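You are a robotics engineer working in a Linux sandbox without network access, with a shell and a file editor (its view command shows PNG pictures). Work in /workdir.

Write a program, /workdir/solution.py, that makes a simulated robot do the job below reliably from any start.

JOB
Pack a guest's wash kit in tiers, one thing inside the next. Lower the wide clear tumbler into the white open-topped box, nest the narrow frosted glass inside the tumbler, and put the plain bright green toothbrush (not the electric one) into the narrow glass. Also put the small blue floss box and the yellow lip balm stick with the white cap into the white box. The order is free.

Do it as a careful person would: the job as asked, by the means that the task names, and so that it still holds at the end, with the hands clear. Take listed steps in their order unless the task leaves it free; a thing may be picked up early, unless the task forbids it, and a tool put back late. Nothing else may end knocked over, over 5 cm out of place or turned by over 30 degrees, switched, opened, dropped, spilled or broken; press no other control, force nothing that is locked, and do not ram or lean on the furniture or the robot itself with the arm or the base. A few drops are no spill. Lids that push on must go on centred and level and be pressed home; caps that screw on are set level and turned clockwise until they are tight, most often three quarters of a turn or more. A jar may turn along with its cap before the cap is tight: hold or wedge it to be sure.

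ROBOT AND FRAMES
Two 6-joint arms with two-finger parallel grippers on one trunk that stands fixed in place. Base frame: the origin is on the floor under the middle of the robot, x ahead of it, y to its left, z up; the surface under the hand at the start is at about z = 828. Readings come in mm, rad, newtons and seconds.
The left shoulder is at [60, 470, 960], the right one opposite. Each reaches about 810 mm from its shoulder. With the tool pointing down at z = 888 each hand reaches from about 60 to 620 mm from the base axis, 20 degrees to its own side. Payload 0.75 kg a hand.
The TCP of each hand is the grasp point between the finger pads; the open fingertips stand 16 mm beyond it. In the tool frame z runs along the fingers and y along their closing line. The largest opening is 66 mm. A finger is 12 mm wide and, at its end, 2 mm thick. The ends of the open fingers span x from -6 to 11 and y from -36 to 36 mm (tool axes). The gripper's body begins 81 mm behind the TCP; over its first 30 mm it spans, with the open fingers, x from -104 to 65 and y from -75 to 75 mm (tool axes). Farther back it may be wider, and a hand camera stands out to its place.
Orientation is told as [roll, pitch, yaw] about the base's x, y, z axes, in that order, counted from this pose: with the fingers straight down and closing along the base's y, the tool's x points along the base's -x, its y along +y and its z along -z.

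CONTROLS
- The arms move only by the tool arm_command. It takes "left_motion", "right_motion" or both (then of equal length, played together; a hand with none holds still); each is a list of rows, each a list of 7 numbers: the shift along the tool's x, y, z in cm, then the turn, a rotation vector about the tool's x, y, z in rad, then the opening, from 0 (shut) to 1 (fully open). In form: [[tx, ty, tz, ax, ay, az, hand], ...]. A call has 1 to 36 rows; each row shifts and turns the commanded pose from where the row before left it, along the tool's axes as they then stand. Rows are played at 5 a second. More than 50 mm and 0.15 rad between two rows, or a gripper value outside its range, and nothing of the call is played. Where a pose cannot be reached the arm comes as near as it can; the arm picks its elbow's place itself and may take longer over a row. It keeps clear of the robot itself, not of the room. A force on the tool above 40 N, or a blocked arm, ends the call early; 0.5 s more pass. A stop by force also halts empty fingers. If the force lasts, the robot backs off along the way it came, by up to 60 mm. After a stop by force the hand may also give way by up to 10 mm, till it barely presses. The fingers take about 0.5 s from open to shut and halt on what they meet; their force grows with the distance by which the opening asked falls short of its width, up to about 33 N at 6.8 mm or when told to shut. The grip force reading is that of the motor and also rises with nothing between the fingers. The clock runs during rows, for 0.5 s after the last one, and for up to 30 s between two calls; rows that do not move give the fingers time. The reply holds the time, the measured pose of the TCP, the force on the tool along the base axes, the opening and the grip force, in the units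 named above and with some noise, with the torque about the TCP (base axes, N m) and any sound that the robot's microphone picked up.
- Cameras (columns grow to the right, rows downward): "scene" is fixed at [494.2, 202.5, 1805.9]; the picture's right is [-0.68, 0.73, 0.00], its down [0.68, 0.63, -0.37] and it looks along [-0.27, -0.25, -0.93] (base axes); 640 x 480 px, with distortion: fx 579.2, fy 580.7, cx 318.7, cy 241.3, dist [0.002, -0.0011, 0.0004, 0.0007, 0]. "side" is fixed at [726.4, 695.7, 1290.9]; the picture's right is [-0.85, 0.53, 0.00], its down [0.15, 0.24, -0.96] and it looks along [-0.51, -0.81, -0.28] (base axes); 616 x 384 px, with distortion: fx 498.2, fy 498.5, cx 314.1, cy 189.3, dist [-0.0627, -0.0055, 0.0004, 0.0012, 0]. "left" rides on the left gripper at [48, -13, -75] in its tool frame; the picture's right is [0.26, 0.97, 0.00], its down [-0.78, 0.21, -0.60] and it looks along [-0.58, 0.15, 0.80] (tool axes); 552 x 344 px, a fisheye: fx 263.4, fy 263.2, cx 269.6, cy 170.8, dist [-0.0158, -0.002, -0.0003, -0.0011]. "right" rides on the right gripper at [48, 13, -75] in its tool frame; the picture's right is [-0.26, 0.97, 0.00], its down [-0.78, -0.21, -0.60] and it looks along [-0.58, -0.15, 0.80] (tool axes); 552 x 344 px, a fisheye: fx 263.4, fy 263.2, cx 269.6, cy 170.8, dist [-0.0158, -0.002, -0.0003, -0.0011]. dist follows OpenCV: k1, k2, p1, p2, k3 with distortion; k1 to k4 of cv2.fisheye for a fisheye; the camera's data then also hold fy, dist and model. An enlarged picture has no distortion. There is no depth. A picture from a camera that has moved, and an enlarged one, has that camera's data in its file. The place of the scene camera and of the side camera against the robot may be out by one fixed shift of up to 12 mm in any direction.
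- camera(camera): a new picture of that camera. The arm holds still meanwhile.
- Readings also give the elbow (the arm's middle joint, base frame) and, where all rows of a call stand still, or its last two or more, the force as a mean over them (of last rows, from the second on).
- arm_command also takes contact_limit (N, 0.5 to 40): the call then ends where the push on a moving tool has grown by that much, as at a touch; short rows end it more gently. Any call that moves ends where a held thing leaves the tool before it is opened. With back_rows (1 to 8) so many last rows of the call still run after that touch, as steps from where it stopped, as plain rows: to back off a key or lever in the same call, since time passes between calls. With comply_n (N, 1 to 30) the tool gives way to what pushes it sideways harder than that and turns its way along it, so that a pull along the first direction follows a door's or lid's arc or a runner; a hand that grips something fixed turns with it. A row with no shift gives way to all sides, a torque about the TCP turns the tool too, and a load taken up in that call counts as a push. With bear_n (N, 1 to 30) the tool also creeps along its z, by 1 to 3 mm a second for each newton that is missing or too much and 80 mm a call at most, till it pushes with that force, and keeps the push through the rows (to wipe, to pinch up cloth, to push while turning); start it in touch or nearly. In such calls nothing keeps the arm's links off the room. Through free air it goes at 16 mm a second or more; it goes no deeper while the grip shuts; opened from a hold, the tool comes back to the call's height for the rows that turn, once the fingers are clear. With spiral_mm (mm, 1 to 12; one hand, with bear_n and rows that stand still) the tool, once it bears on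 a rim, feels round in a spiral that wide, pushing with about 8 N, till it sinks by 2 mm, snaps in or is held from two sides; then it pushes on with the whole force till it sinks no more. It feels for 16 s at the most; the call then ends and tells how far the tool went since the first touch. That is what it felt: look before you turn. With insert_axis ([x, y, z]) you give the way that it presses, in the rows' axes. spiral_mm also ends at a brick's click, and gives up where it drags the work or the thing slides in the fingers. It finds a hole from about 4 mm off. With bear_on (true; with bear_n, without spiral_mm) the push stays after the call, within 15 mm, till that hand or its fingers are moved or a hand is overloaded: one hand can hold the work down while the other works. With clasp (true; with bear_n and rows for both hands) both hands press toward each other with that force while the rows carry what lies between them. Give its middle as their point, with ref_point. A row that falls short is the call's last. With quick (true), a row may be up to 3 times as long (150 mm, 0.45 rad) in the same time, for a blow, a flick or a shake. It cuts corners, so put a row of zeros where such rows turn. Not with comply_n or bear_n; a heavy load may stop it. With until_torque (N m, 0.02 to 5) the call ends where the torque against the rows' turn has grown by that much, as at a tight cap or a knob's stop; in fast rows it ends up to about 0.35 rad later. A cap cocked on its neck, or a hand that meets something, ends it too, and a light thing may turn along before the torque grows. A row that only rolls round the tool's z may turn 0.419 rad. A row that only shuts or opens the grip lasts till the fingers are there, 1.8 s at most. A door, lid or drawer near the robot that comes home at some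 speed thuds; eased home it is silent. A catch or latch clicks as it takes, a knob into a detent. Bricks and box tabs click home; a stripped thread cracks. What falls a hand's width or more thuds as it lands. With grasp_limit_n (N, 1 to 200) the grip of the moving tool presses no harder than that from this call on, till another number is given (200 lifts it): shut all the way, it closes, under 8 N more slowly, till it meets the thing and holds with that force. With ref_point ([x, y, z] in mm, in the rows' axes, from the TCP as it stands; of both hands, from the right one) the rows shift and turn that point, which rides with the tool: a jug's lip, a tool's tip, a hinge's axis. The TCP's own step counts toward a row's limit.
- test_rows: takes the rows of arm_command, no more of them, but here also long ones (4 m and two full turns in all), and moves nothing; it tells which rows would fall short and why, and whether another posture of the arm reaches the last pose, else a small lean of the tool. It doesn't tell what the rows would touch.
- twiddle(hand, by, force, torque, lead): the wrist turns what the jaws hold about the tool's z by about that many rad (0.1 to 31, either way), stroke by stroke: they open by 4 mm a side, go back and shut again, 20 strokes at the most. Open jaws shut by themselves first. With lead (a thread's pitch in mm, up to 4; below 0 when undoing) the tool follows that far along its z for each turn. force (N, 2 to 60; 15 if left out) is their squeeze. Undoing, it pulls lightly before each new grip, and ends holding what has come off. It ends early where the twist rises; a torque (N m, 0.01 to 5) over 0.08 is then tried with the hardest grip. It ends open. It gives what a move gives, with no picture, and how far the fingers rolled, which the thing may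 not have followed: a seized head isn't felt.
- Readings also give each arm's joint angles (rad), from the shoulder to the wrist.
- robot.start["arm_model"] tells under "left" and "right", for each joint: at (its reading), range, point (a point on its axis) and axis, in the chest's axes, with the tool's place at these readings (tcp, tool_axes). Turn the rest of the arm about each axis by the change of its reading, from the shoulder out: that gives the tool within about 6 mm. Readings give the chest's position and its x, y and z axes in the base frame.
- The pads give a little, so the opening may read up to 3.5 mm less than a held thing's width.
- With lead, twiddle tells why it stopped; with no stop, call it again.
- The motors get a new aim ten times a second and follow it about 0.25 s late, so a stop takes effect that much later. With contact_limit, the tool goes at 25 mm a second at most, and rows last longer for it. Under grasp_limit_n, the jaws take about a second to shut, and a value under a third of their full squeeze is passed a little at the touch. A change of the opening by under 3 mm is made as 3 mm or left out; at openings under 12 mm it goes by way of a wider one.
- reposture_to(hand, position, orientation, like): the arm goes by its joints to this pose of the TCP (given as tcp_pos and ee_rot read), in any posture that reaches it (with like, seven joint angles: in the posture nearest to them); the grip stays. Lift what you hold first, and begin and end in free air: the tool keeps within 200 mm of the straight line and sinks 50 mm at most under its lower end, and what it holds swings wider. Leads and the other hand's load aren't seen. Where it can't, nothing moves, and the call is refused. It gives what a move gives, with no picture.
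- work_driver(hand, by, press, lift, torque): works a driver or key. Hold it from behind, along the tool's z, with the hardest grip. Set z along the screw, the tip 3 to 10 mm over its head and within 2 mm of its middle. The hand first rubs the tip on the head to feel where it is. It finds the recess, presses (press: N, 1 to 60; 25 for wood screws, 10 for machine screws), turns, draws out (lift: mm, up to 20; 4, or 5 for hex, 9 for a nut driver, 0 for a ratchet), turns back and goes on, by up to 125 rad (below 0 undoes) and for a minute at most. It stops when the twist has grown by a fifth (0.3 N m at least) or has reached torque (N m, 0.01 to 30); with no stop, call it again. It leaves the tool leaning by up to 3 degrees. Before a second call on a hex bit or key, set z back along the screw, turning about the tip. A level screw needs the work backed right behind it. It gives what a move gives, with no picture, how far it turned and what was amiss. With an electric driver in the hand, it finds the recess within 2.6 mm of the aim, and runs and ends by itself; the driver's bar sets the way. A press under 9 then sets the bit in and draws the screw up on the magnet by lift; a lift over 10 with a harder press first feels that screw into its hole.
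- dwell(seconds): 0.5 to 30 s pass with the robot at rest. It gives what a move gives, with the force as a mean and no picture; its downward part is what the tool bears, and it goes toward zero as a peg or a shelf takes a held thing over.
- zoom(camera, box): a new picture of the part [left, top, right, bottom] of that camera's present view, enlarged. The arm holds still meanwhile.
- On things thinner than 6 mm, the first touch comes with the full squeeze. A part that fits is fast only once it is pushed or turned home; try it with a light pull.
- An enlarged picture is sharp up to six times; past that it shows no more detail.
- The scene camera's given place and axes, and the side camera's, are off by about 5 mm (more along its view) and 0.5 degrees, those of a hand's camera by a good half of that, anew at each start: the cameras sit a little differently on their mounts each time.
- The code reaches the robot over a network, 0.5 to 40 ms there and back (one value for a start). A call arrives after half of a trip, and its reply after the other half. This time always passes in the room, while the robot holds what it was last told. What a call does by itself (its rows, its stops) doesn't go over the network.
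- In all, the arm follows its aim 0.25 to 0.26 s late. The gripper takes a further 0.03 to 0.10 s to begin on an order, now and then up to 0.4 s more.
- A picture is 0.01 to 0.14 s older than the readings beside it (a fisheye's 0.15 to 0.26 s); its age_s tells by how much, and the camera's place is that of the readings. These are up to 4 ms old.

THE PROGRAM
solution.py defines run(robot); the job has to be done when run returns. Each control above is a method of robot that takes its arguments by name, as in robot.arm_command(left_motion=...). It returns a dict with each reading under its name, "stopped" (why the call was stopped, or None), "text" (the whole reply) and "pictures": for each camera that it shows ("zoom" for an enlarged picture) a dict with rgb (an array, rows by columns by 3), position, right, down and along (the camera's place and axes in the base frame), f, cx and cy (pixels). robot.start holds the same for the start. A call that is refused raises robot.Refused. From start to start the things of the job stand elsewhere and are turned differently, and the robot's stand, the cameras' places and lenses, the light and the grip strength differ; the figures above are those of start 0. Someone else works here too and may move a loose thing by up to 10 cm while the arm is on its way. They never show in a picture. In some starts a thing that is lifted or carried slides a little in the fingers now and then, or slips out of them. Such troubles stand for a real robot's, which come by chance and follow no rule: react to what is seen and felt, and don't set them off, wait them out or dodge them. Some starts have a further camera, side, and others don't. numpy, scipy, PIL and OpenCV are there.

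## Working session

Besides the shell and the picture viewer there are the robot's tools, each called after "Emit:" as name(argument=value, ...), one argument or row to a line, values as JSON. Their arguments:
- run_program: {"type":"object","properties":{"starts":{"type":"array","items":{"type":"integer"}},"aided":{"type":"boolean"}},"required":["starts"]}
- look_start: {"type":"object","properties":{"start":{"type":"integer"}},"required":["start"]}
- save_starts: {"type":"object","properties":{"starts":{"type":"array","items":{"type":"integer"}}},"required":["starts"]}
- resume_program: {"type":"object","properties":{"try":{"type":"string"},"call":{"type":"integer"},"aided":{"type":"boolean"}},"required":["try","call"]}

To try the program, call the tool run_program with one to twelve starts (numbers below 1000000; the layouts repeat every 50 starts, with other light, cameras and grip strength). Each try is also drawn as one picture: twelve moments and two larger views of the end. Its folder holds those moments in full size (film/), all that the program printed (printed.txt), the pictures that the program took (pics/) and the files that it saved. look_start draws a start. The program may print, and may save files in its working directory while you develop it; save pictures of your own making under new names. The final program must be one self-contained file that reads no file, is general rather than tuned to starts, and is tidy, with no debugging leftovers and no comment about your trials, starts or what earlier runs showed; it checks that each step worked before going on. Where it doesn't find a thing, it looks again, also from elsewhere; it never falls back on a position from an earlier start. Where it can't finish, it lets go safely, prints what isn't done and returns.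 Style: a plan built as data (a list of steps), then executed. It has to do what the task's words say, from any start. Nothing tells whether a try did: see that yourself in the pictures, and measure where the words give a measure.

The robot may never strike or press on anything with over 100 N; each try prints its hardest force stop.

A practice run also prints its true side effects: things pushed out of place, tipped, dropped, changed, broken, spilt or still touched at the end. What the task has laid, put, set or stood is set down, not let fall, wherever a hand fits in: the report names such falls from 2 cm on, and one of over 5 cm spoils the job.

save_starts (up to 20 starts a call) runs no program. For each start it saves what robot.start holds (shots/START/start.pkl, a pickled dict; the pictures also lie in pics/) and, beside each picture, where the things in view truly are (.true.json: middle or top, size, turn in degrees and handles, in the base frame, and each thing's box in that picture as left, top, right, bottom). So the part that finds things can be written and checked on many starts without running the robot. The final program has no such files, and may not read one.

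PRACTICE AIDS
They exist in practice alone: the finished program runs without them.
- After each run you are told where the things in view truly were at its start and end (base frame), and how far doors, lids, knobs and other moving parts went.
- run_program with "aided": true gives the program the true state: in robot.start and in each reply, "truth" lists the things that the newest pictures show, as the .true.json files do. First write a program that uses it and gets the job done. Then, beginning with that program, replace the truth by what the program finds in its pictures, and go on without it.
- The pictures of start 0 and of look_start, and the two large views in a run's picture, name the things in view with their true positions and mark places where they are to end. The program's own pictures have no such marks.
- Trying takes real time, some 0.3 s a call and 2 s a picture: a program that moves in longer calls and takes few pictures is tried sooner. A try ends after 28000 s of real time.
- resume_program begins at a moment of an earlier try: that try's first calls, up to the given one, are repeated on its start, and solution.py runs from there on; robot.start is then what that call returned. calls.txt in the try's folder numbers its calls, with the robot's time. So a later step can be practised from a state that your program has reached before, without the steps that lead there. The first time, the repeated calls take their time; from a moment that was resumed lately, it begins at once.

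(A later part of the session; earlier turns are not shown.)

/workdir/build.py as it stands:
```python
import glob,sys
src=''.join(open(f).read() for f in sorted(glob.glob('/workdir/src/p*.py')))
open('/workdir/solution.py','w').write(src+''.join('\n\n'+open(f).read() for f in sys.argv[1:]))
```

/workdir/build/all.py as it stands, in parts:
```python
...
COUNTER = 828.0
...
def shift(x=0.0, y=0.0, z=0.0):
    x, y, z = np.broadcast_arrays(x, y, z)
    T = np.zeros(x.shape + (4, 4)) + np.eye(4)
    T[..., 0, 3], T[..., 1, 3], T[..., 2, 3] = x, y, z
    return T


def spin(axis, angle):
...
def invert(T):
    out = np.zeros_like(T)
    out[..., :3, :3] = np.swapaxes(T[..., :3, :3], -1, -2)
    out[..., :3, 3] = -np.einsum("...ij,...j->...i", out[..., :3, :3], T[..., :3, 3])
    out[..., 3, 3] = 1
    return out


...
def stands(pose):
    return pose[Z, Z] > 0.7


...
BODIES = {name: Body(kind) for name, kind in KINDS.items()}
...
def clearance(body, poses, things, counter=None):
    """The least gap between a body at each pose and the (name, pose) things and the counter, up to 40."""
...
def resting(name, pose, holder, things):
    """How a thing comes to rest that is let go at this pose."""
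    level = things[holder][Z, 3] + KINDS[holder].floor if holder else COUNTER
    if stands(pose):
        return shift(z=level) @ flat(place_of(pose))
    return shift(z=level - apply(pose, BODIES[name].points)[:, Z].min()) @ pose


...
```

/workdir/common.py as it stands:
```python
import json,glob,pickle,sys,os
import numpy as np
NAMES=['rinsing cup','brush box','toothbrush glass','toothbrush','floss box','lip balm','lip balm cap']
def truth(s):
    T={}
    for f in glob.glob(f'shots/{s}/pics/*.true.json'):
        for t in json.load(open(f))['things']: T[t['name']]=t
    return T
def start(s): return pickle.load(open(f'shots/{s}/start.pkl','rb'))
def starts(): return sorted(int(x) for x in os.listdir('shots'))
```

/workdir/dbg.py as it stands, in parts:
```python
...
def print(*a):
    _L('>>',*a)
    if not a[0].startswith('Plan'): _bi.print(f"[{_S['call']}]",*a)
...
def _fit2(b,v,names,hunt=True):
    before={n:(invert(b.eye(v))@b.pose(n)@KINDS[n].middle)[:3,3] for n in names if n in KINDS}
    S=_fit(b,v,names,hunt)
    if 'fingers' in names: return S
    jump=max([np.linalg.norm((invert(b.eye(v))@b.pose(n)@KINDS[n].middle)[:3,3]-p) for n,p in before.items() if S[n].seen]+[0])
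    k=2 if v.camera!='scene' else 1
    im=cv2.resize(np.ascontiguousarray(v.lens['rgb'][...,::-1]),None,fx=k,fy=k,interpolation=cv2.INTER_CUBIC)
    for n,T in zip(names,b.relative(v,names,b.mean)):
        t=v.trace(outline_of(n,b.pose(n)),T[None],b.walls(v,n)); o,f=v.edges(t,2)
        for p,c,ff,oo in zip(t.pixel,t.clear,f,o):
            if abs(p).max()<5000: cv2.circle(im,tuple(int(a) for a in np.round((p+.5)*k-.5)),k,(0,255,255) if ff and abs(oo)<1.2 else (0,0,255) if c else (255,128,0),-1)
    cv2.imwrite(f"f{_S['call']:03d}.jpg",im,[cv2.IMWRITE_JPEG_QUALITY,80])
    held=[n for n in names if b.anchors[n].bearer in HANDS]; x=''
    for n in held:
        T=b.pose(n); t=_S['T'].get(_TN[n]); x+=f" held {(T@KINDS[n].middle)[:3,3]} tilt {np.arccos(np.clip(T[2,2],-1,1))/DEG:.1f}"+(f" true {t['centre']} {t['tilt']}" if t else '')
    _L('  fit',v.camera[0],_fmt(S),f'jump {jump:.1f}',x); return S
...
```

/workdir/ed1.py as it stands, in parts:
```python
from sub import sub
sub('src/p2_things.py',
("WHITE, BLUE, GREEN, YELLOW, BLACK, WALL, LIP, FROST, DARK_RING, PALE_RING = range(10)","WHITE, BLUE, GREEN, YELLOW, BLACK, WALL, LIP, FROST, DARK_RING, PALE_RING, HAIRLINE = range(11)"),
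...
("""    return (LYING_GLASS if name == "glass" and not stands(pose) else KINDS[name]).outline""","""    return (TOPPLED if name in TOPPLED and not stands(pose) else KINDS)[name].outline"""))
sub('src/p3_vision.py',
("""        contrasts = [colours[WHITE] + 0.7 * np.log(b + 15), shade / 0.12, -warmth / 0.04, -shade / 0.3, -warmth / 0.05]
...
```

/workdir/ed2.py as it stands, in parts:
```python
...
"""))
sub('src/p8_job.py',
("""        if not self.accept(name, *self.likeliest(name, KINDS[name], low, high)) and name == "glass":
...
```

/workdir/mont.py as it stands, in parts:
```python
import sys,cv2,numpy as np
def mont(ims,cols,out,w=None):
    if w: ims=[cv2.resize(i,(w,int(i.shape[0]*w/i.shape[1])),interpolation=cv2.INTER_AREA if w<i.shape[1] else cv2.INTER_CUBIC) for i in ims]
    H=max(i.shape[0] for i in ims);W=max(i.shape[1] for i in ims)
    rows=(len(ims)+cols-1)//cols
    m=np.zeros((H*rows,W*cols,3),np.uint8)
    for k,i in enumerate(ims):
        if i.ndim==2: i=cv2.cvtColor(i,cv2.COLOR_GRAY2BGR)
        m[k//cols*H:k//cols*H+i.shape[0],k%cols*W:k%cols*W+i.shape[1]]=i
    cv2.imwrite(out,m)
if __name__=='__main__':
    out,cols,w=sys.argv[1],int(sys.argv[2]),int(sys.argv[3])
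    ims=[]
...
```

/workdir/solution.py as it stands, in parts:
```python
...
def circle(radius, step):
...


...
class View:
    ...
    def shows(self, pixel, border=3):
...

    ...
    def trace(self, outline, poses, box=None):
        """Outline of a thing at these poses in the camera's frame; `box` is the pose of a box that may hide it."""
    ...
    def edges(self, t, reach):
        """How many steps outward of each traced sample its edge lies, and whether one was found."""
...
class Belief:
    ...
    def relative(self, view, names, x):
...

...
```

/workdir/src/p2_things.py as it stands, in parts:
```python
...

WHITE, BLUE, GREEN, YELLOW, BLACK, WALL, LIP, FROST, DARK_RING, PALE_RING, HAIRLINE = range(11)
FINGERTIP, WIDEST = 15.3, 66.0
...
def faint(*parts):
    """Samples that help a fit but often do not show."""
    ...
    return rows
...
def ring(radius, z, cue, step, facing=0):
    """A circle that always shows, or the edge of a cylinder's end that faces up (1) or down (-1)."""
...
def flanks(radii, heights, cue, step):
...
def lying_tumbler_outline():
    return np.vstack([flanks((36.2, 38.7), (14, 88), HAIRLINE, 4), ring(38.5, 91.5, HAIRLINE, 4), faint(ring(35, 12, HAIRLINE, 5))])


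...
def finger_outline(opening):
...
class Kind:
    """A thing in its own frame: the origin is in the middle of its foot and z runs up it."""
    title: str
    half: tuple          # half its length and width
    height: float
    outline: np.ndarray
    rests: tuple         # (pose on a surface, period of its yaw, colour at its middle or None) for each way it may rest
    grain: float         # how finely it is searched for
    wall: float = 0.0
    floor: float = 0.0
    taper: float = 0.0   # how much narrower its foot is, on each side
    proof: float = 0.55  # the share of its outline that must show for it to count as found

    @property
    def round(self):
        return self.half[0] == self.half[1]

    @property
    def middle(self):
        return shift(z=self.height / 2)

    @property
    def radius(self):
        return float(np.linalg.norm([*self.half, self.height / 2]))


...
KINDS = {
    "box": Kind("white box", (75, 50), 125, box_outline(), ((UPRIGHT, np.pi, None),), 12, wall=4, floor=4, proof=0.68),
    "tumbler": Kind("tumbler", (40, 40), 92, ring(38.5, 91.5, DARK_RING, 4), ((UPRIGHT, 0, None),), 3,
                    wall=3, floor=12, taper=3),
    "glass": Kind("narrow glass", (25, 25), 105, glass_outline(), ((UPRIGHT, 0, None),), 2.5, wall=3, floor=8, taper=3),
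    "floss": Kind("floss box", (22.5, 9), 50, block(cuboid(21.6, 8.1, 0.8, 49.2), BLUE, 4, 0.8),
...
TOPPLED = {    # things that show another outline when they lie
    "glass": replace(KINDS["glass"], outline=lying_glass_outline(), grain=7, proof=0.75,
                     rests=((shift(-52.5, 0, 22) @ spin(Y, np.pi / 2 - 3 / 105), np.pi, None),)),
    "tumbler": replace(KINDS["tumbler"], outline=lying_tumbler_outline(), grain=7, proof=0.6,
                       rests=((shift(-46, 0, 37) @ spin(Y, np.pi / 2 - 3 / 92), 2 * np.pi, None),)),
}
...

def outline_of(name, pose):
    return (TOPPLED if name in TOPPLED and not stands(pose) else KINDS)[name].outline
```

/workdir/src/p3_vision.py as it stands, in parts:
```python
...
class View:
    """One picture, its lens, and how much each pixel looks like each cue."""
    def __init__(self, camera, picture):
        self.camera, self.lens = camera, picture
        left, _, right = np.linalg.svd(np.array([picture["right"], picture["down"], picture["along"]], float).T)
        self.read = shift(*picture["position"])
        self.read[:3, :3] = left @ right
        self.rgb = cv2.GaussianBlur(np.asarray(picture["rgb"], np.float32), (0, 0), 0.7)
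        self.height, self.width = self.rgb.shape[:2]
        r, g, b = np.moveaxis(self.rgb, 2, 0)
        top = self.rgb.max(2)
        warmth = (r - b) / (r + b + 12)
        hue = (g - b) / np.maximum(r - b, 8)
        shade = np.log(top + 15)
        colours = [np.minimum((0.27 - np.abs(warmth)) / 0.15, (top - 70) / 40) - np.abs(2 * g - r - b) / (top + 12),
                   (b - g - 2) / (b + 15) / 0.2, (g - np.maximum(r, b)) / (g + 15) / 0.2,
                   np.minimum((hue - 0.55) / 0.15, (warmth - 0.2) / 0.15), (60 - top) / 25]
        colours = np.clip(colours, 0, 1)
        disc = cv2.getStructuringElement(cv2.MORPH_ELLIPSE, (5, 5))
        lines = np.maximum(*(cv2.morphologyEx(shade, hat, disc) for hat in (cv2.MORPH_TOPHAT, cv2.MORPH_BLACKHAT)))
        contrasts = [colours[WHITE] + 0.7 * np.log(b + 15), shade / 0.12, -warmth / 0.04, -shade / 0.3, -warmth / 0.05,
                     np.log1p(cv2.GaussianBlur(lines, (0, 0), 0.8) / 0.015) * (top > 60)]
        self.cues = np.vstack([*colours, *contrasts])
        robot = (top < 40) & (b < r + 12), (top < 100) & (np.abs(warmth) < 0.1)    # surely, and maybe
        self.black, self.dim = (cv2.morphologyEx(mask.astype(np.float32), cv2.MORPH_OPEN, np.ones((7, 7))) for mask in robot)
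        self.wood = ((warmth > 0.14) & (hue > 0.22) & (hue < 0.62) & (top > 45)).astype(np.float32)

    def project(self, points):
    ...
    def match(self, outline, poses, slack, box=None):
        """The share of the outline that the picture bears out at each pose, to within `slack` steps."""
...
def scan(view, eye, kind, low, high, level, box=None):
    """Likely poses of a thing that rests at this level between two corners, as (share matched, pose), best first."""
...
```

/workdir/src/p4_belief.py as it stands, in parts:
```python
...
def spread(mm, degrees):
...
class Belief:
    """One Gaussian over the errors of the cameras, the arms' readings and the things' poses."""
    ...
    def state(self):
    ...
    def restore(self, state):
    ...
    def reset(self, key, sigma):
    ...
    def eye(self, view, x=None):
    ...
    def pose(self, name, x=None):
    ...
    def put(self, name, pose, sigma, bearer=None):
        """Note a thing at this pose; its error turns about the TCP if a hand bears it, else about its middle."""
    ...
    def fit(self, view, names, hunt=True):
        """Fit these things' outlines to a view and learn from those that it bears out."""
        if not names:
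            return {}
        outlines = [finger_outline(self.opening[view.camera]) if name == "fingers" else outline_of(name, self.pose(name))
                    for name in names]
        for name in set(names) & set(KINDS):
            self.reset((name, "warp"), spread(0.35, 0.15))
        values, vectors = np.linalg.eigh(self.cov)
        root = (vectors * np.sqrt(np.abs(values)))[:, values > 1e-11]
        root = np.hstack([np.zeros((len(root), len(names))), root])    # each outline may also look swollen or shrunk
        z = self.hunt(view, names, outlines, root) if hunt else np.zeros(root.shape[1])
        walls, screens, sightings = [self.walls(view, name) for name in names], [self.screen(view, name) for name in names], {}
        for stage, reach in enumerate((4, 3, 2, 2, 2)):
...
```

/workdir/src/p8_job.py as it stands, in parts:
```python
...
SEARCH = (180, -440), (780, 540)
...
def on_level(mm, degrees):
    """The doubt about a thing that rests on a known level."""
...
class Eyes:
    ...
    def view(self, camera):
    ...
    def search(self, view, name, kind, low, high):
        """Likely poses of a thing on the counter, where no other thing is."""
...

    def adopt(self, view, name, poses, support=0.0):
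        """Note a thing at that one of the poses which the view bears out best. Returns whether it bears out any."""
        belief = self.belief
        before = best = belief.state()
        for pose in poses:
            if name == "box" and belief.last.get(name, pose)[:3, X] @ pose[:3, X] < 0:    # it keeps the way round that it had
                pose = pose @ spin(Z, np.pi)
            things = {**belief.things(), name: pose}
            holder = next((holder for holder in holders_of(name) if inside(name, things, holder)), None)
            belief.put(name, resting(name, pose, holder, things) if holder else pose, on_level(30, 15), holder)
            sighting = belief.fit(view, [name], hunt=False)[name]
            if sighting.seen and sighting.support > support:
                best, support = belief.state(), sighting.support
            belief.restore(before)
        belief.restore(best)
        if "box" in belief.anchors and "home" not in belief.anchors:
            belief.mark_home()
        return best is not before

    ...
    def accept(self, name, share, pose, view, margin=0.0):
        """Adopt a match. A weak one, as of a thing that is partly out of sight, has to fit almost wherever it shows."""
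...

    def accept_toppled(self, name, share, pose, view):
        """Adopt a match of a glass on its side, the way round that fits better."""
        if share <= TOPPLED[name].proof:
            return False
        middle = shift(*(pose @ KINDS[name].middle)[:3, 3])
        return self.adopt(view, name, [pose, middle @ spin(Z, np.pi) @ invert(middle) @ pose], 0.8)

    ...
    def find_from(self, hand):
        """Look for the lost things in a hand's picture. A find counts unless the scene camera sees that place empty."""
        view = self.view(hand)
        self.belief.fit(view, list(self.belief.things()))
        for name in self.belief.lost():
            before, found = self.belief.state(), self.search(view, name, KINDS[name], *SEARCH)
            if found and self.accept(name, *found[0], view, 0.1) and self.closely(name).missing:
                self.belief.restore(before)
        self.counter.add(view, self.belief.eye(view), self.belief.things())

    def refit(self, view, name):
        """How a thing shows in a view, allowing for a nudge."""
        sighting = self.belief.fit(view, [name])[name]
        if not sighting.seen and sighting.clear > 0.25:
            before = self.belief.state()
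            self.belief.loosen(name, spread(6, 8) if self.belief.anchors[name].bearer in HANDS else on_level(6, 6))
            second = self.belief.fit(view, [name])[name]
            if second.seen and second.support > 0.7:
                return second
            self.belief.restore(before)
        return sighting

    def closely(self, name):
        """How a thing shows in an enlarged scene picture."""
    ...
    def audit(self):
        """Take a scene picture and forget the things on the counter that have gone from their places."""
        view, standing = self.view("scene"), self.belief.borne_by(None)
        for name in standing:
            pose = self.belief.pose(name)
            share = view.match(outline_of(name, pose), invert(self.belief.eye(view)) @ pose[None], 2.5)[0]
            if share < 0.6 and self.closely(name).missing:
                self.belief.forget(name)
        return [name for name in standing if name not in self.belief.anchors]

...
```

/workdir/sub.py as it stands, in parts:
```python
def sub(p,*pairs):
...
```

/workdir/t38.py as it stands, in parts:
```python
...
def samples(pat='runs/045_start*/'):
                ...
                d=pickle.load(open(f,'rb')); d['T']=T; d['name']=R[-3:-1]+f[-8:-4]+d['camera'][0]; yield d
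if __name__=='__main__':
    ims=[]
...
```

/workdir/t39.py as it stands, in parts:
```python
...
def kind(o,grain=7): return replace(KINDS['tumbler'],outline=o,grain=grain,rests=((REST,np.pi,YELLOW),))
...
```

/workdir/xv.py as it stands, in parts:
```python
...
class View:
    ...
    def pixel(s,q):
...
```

View /workdir/v/m.png

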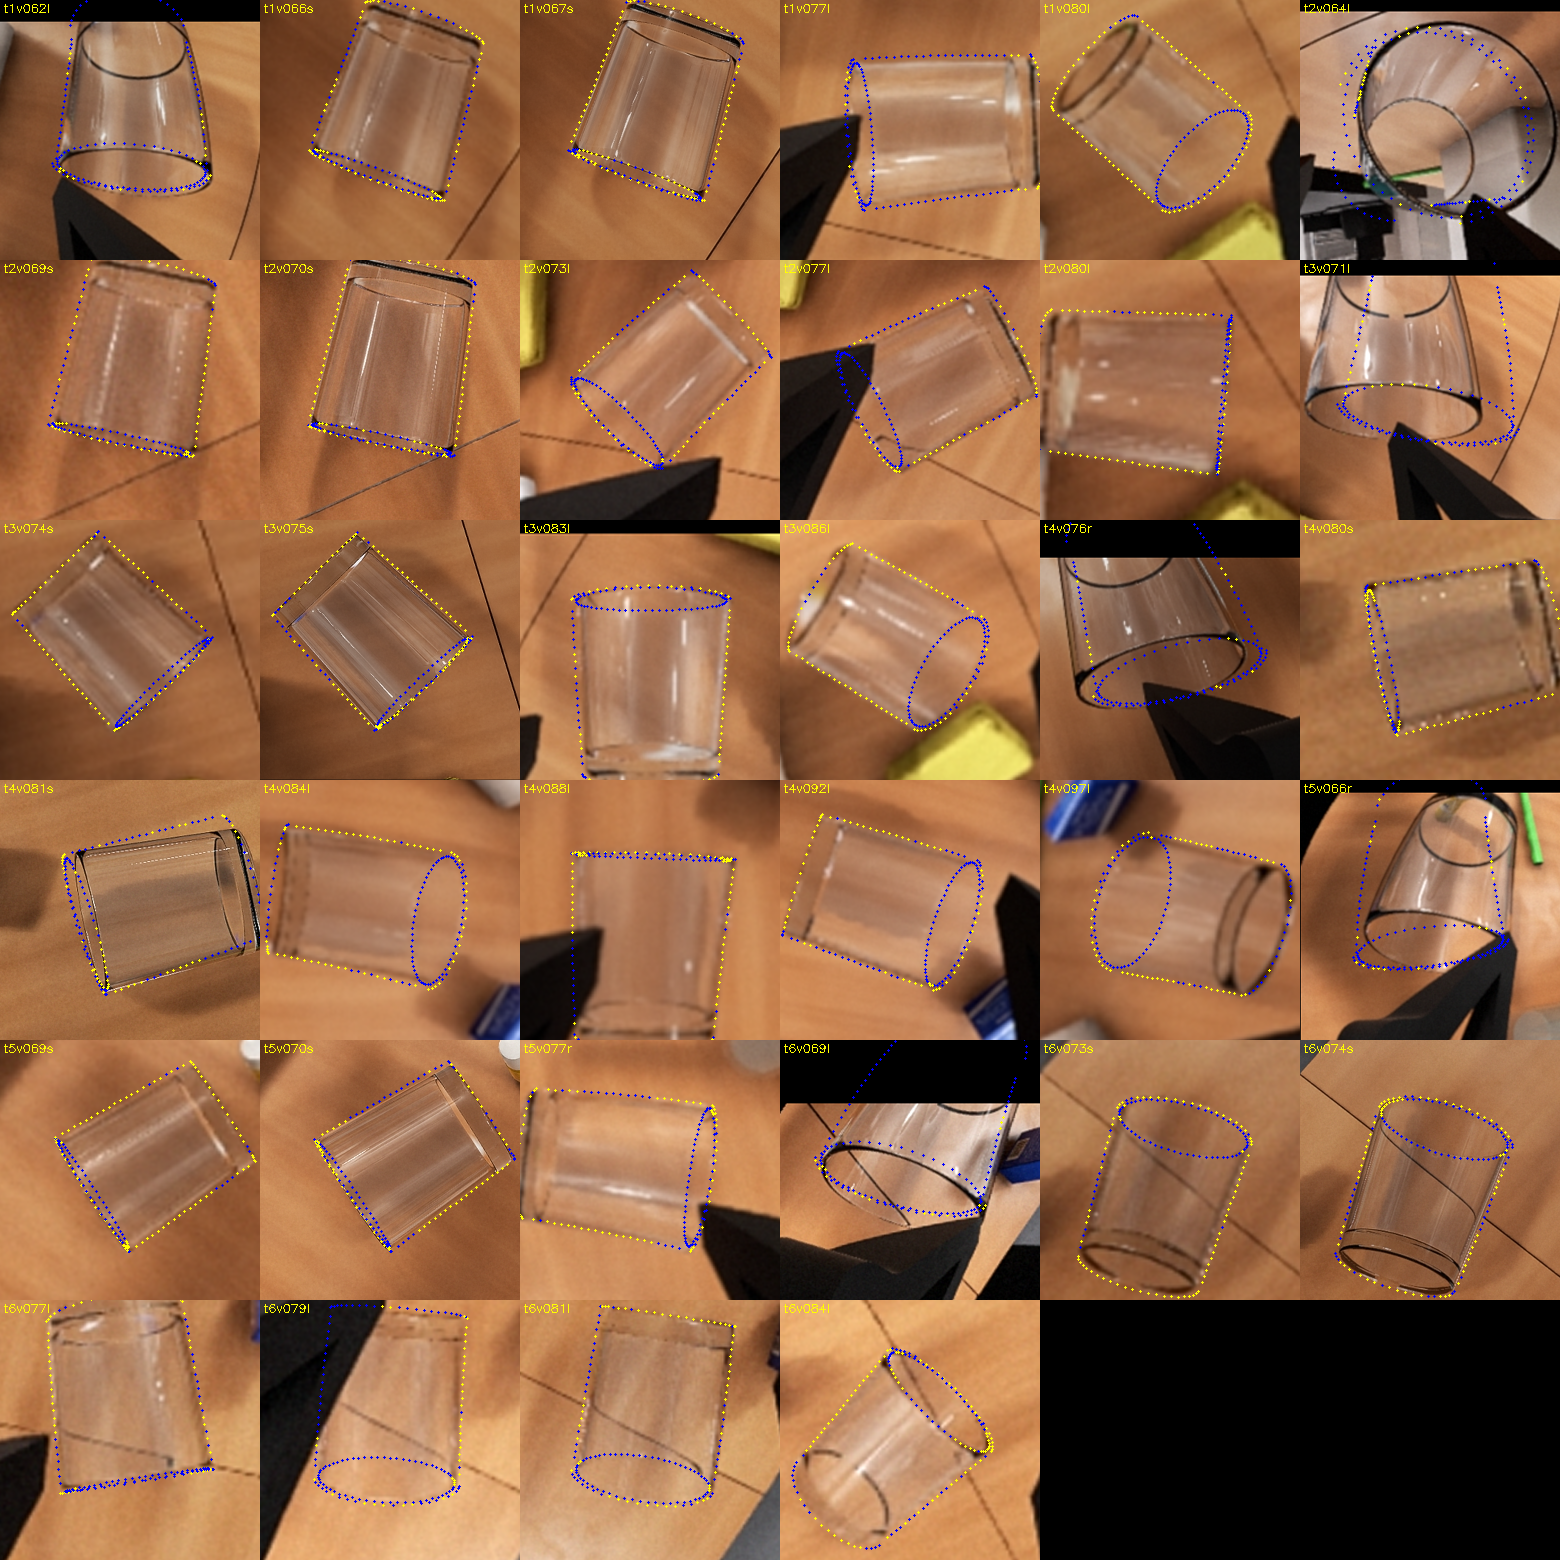

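```bash
cd /workdir; cat > ed3.py <<'E'
from sub import sub
sub('src/p2_things.py',
("WHITE, BLUE, GREEN, YELLOW, BLACK, WALL, LIP, FROST, DARK_RING, PALE_RING, HAIRLINE = range(11)","WHITE, BLUE, GREEN, YELLOW, BLACK, WOOD, WALL, LIP, FROST, GLAZE, DARK_RING, PALE_RING = range(12)"),
("""    return np.vstack([flanks((36.2, 38.7), (14, 88), HAIRLINE, 4), ring(38.5, 91.5, HAIRLINE, 4), faint(ring(35, 12, HAIRLINE, 5))])""",
"""    return np.vstack([flanks((35.6, 39.8), (3, 89), GLAZE, 4), ring(40, 92, GLAZE, 5, 1), ring(35.5, 0, GLAZE, 5, -1)])"""),
("""    proof: float = 0.55  # the share of its outline that must show for it to count as found
""","""    proof: float = 0.55  # the share of its outline that must show for it to count as found
    support: float = 0.0    # and the share that must then fit closely
"""),
("grain=7, proof=0.75,","grain=7, proof=0.75, support=0.8,"),
("""grain=7, proof=0.6,
                       rests=((shift(-46, 0, 37) @ spin(Y, np.pi / 2 - 3 / 92), 2 * np.pi, None),)),""","""grain=7, proof=0.7, support=0.65,
                       rests=((shift(-46, 0, 35.5) @ spin(Y, np.pi / 2 - 4.5 / 92), np.pi, WOOD),)),"""),
("""def outline_of(name, pose):
    return (TOPPLED if name in TOPPLED and not stands(pose) else KINDS)[name].outline""",
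'''def outline_of(name, pose, eye):
    """The outline that a thing shows to a camera. From close by, the tumbler's rim shows best however it rests."""
    by_rim = name == "tumbler" and np.linalg.norm((pose @ shift(z=KINDS[name].height) - eye)[:3, 3]) < 220
    return (TOPPLED if name in TOPPLED and not stands(pose) and not by_rim else KINDS)[name].outline'''))
sub('src/p3_vision.py',
("""        colours = [np.minimum((0.27""","""        self.wood = ((warmth > 0.14) & (hue > 0.22) & (hue < 0.62) & (top > 45)).astype(np.float32)
        colours = [np.minimum((0.27"""),
("(60 - top) / 25]","(60 - top) / 25, self.wood]"),
("""        contrasts = [colours[WHITE] + 0.7 * np.log(b + 15), shade / 0.12, -warmth / 0.04, -shade / 0.3, -warmth / 0.05,
                     np.log1p(cv2.GaussianBlur(lines, (0, 0), 0.8) / 0.015) * (top > 60)]
""","""        glaze = -warmth / 0.04 + 0.7 * np.log1p(cv2.GaussianBlur(lines, (0, 0), 0.8) / 0.02)
        contrasts = [colours[WHITE] + 0.7 * np.log(b + 15), shade / 0.12, -warmth / 0.04, glaze, -shade / 0.3, -warmth / 0.05]
"""),
("""for mask in robot)
        self.wood = ((warmth > 0.14) & (hue > 0.22) & (hue < 0.62) & (top > 45)).astype(np.float32)
""","""for mask in robot)
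"""))
sub('src/p4_belief.py',
("""        outlines = [finger_outline(self.opening[view.camera]) if name == "fingers" else outline_of(name, self.pose(name))
                    for name in names]""","""        outlines = [finger_outline(self.opening[view.camera]) if name == "fingers" else
                    outline_of(name, self.pose(name), self.eye(view)) for name in names]"""))
sub('src/p8_job.py',
("""            pose = self.belief.pose(name)
            share = view.match(outline_of(name, pose), invert(self.belief.eye(view)) @ pose[None], 2.5)[0]""",
"""            pose, eye = self.belief.pose(name), self.belief.eye(view)
            share = view.match(outline_of(name, pose, eye), invert(eye) @ pose[None], 2.5)[0]"""),
("def adopt(self, view, name, poses, support=0.0):","def adopt(self, view, name, poses, support=0.0, hunt=False):"),
("""            belief.put(name, resting(name, pose, holder, things) if holder else pose, on_level(30, 15), holder)
            sighting = belief.fit(view, [name], hunt=False)[name]""","""            doubt = on_level(5, 5) if hunt else on_level(30, 15)
            belief.put(name, resting(name, pose, holder, things) if holder else pose, doubt, holder)
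            sighting = belief.fit(view, [name], hunt)[name]"""),
("""    def accept_toppled(self, name, share, pose, view):""","""    def accept_toppled(self, name, share, pose, view, margin=0.0):"""),
("""        if share <= TOPPLED[name].proof:
            return False
        middle = shift(*(pose @ KINDS[name].middle)[:3, 3])
        return self.adopt(view, name, [pose, middle @ spin(Z, np.pi) @ invert(middle) @ pose], 0.8)""",
"""        kind = TOPPLED[name]
        if share < kind.proof + margin:
            return False
        middle = shift(*(pose @ kind.middle)[:3, 3])
        return self.adopt(view, name, [pose, middle @ spin(Z, np.pi) @ invert(middle) @ pose], kind.support, hunt=True)"""),
("""            before, found = self.belief.state(), self.search(view, name, KINDS[name], *SEARCH)
            if found and self.accept(name, *found[0], view, 0.1) and self.closely(name).missing:
                self.belief.restore(before)
""","""            before = self.belief.state()
            found = any(self.accept(name, *match, view, 0.1) for match in self.search(view, name, KINDS[name], *SEARCH)[:1])
            if not found and name == "tumbler" and name in self.belief.last:
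                place = self.belief.last[name][:2, 3]
                matches = self.search(view, name, TOPPLED[name], place - 200, place + 200)
                found = any(self.accept_toppled(name, *match, view, 0.12) for match in matches[:1])
            if found and self.closely(name).missing:
                self.belief.restore(before)
"""))
sub('dbg.py',("outline_of(n,b.pose(n))","outline_of(n,b.pose(n),b.eye(v))"))
E
python3 ed3.py; python3 build.py
cat > t42.py <<'E'
from t38 import *
from common import start
import time
ST=start(0); K=TOPPLED['tumbler']
def fresh(v,eye):
    b=Belief(ST); v.camera='scene'; v.read=eye; b.reset('scene',spread(2.5,.25)); return b
ims=[]
for d in samples():
    v=View(d['camera'],d['pic']); mid=(d['T']@K.middle)[:3,3]; zoom=v.lens['f']>1000; close=d['eye'][2,3]<1060
    if close:
        for sg in (6,12):
            b=fresh(v,d['eye']); b.put('tumbler',d['things']['tumbler'],on_level(sg,sg)); s=b.fit(v,['tumbler'])['tumbler']
            print(d['name'],'close',sg,'%.2f %.2f'%(s.clear,s.support),((b.pose('tumbler')@K.middle)[:3,3]-mid).round(1),np.linalg.norm((d['T']@shift(z=92)-d['eye'])[:3,3]).round())
        continue
    row=[]
    for sh,p in scan(v,d['eye'],K,*((mid[:2]-12,mid[:2]+12) if zoom else (mid[:2]-200,mid[:2]+200)),COUNTER):
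        if sh<.7 or clearance(BODIES['tumbler'],p[None],list(d['things'].items()))[0]<-1.5: continue
        m=shift(*(p@K.middle)[:3,3]); r=[]
        for q in (p,m@spin(Z,np.pi)@invert(m)@p):
            b=fresh(v,d['eye']); b.put('tumbler',q,on_level(5,5)); s=b.fit(v,['tumbler'])['tumbler']; r.append((s.support,s.clear,b.pose('tumbler')))
        su,cl,T=max(r,key=lambda a:a[0]); e=np.linalg.norm((T@K.middle)[:2,3]-mid[:2])
        row.append('%s[%.2f s%.2f/%.2f c%.1f e%.0f]'%('F' if e>16 else 'R' if T[:3,2]@d['T'][:3,2]>0 else 'W',sh,su,min(a[0] for a in r),cl,e))
    if row: print(d['name'],'zoom' if zoom else '',*row)
E
python3 t42.py
```

```text
t1v062l close 6 1.00 0.52 [ 1.1 -2.6  0.8] 155.0
t1v062l close 12 1.00 0.52 [ 1.1 -2.6  0.8] 155.0
t1v066s  W[0.99 s0.66/0.29 c1.0 e5] F[0.73 s0.55/0.51 c1.0 e25]
t1v067s zoom R[0.99 s0.82/0.56 c1.0 e3]
t1v071l  R[0.74 s0.90/0.51 c0.7 e5]
t1v077l  W[0.95 s0.57/0.42 c1.0 e4]
t1v080l  R[0.93 s0.88/0.72 c1.0 e3] R[0.81 s0.81/0.76 c1.0 e11]
t2v064l close 6 0.92 0.84 [ 3.2 -2.9  0.9] 131.0
t2v064l close 12 0.93 0.82 [ 4.9 -3.1  0.9] 131.0
t2v069s  R[0.99 s0.74/0.62 c1.0 e7] F[0.76 s0.59/0.51 c1.0 e19]
t2v070s zoom R[0.98 s0.73/0.60 c1.0 e6]
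t2v073l  R[0.96 s0.83/0.55 c1.0 e7]
t2v077l  R[0.86 s0.81/0.65 c0.8 e5]
t2v080l  R[0.96 s0.69/0.44 c1.0 e4] R[0.72 s0.63/0.54 c1.0 e8]
t3v071l close 6 0.93 0.70 [-8.1  6.6  0.7] 132.0
t3v071l close 12 0.93 0.71 [-7.   4.5  0.7] 132.0
t3v074s  R[0.99 s0.78/0.62 c1.0 e7]
t3v075s zoom R[0.97 s0.88/0.32 c1.0 e6]
t3v083l  R[0.99 s0.52/0.48 c1.0 e8]
t3v086l  R[0.90 s0.66/0.59 c1.0 e6]
t4v076r close 6 0.90 0.54 [12.6  0.7  1.7] 146.0
t4v076r close 12 0.90 0.56 [4.6 3.  1.7] 146.0
t4v080s  R[0.99 s0.67/0.49 c1.0 e3]
t4v081s zoom R[0.78 s0.68/0.55 c1.0 e1]
t4v084l  R[0.87 s0.68/0.65 c1.0 e8]
t4v088l  R[0.81 s0.78/0.54 c0.9 e6]
t4v092l  R[0.83 s0.72/0.60 c1.0 e4]
t4v097l  R[0.83 s0.90/0.58 c1.0 e5]
t5v066r close 6 0.75 0.51 [ -1.6 -15.2   1.1] 146.0
t5v066r close 12 0.73 0.52 [ -1.6 -15.2   1.1] 146.0
t5v069s  R[0.96 s0.83/0.59 c1.0 e1]
t5v070s zoom R[0.78 s0.89/0.45 c1.0 e0]
t5v077r  R[0.76 s0.78/0.52 c1.0 e1]
t6v069l close 6 1.00 0.48 [ 9.3 -2.3  2. ] 139.0
t6v069l close 12 1.00 0.47 [ 9.3 -2.3  2. ] 139.0
t6v073s  R[0.94 s0.88/0.77 c1.0 e1]
t6v074s zoom R[0.87 s0.86/0.38 c1.0 e1]
t6v077l  R[0.87 s0.61/0.51 c1.0 e4]
t6v081l  R[0.88 s0.77/0.54 c1.0 e1]
t6v084l  R[0.93 s0.81/0.60 c1.0 e2]
```

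```bash
cd /workdir; cat > t43.py <<'E'
from t38 import *
from common import start
import solution as S,sys
ST=start(0); K=TOPPLED['tumbler']
D=[d for d in samples() if d['eye'][2,3]<1060]
def go(O,show=False):
  ims=[]; S.outline_of=lambda *a:O; out=[]
  for d in D:
    v=View(d['camera'],d['pic']); mid=(d['T']@K.middle)[:3,3]
    b=Belief(ST); v.camera='scene'; v.read=d['eye']; b.reset('scene',spread(2.5,.25))
    b.put('tumbler',d['things']['tumbler'],on_level(12,12)); s=b.fit(v,['tumbler'])['tumbler']
    out.append('%.2f/%.2f %s'%(s.clear,s.support,((b.pose('tumbler')@K.middle)[:2,3]-mid[:2]).round()))
    t=v.trace(O,b.relative(v,['tumbler'],b.mean)[0][None]); o,fo=v.edges(t,2)
    px=t.pixel[v.shows(t.pixel,-30)]; c=px.mean(0); s=np.ptp(px,axis=0).max()*.7; k=230/s
    im=cv2.warpAffine(np.ascontiguousarray(v.lens['rgb'][...,::-1]),np.array([[k,0,230-k*c[0]],[0,k,230-k*c[1]]]),(460,460),flags=cv2.INTER_CUBIC)
    for p,ff,oo in zip(t.pixel,fo,o): cv2.circle(im,tuple(int(a) for a in np.round((p-c)*k+230)),2,(0,255,255) if ff and abs(oo)<1.2 else (255,0,0),-1)
    ims.append(im)
  print('  '.join(out))
  if show: mont(ims,3,'v/m.png')
if __name__=='__main__': go(KINDS['tumbler'].outline,True)
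E
python3 t43.py
```

```text
1.00/0.52 [ 1. -3.]  0.93/0.82 [ 5. -3.]  0.93/0.71 [-7.  4.]  0.90/0.56 [5. 3.]  0.73/0.52 [ -2. -15.]  1.00/0.47 [ 9. -2.]
```

View /workdir/v/m.png

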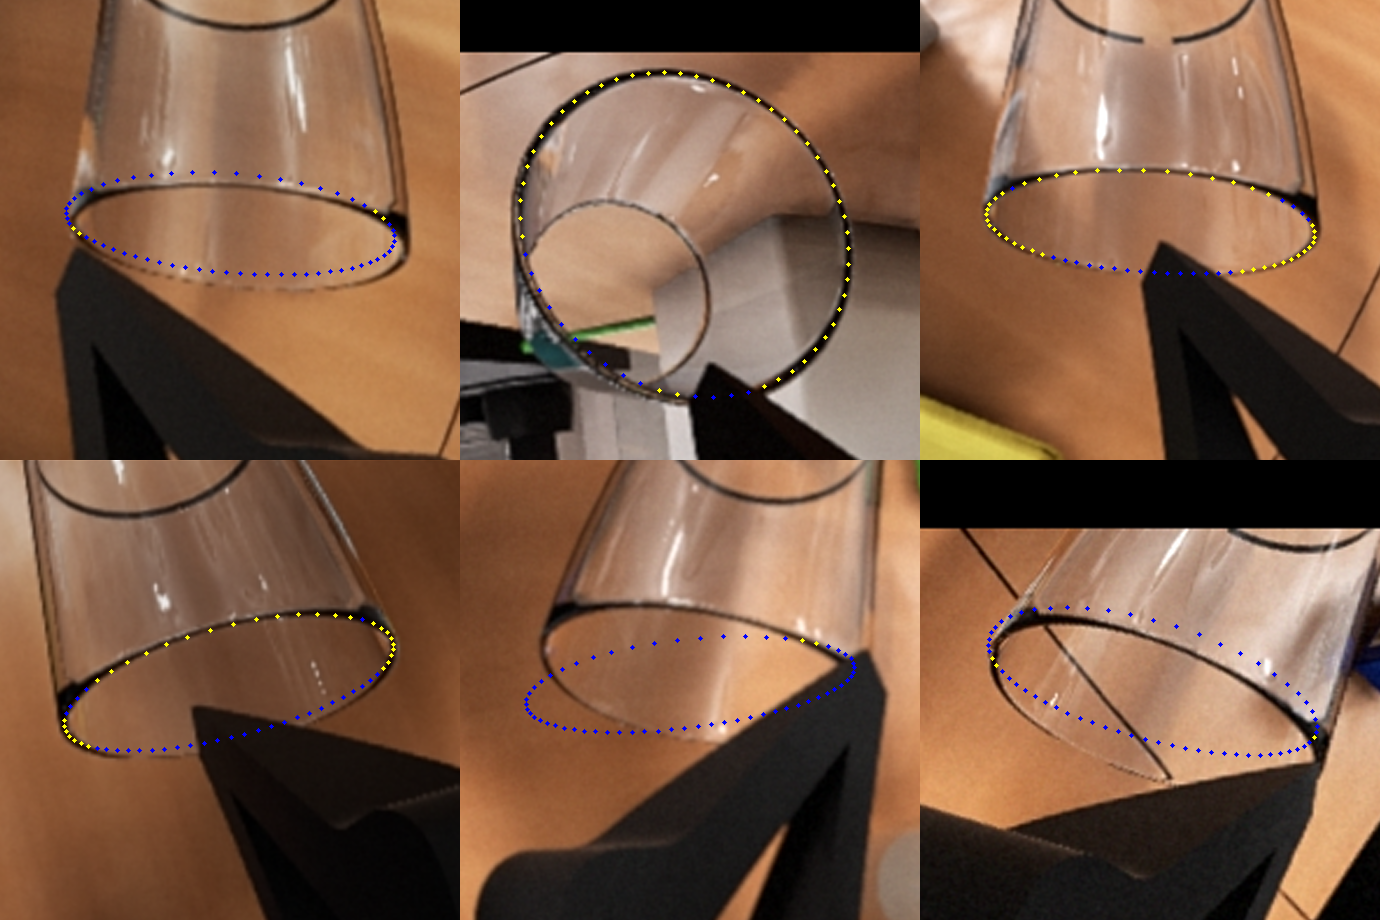

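```bash
cd /workdir; cat > ed4.py <<'E'
from sub import sub
sub('src/p2_things.py',
('''    """The outline that a thing shows to a camera. From close by, the tumbler's rim shows best however it rests."""
    by_rim = name == "tumbler" and np.linalg.norm((pose @ shift(z=KINDS[name].height) - eye)[:3, 3]) < 220
    return (TOPPLED if name in TOPPLED and not stands(pose) and not by_rim else KINDS)[name].outline''',
'''    """The outline that a thing shows to a camera. From close by, a lying tumbler shows best by the top of its rim."""
    outline = KINDS[name].outline
    if name not in TOPPLED or stands(pose):
        return outline
    if name == "tumbler" and np.linalg.norm((pose @ shift(z=KINDS[name].height) - eye)[:3, 3]) < 220:
        top = outline[:, :2] @ pose[Z, :2] > -5
        return np.vstack([outline[top], faint(outline[~top])])
    return TOPPLED[name].outline'''))
E
python3 ed4.py; python3 build.py; python3 t42.py | grep close; python3 build.py dbg.py inj3.py
```

```text
t1v062l close 6 1.00 0.82 [2.5 0.5 0.8] 155.0
t1v062l close 12 1.00 0.82 [2.7 0.9 0.8] 155.0
t2v064l close 6 0.88 0.79 [ 3.5 -3.   0.9] 131.0
t2v064l close 12 0.88 0.79 [ 5.4 -3.4  0.9] 131.0
t3v071l close 6 1.00 0.91 [-8.1  6.7  0.7] 132.0
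t3v071l close 12 1.00 0.88 [-7.   4.6  0.7] 132.0
t4v076r close 6 1.00 0.91 [5.6 2.7 1.7] 146.0
t4v076r close 12 1.00 0.91 [4.7 3.  1.7] 146.0
t5v066r close 6 0.69 0.82 [-1.1 -3.7  1.1] 146.0
t5v066r close 12 0.69 0.82 [-0.4 -1.7  1.1] 146.0
t6v069l close 6 1.00 0.76 [ 3.7 -1.   2. ] 139.0
t6v069l close 12 1.00 0.76 [ 2.8 -0.9  2. ] 139.0
```

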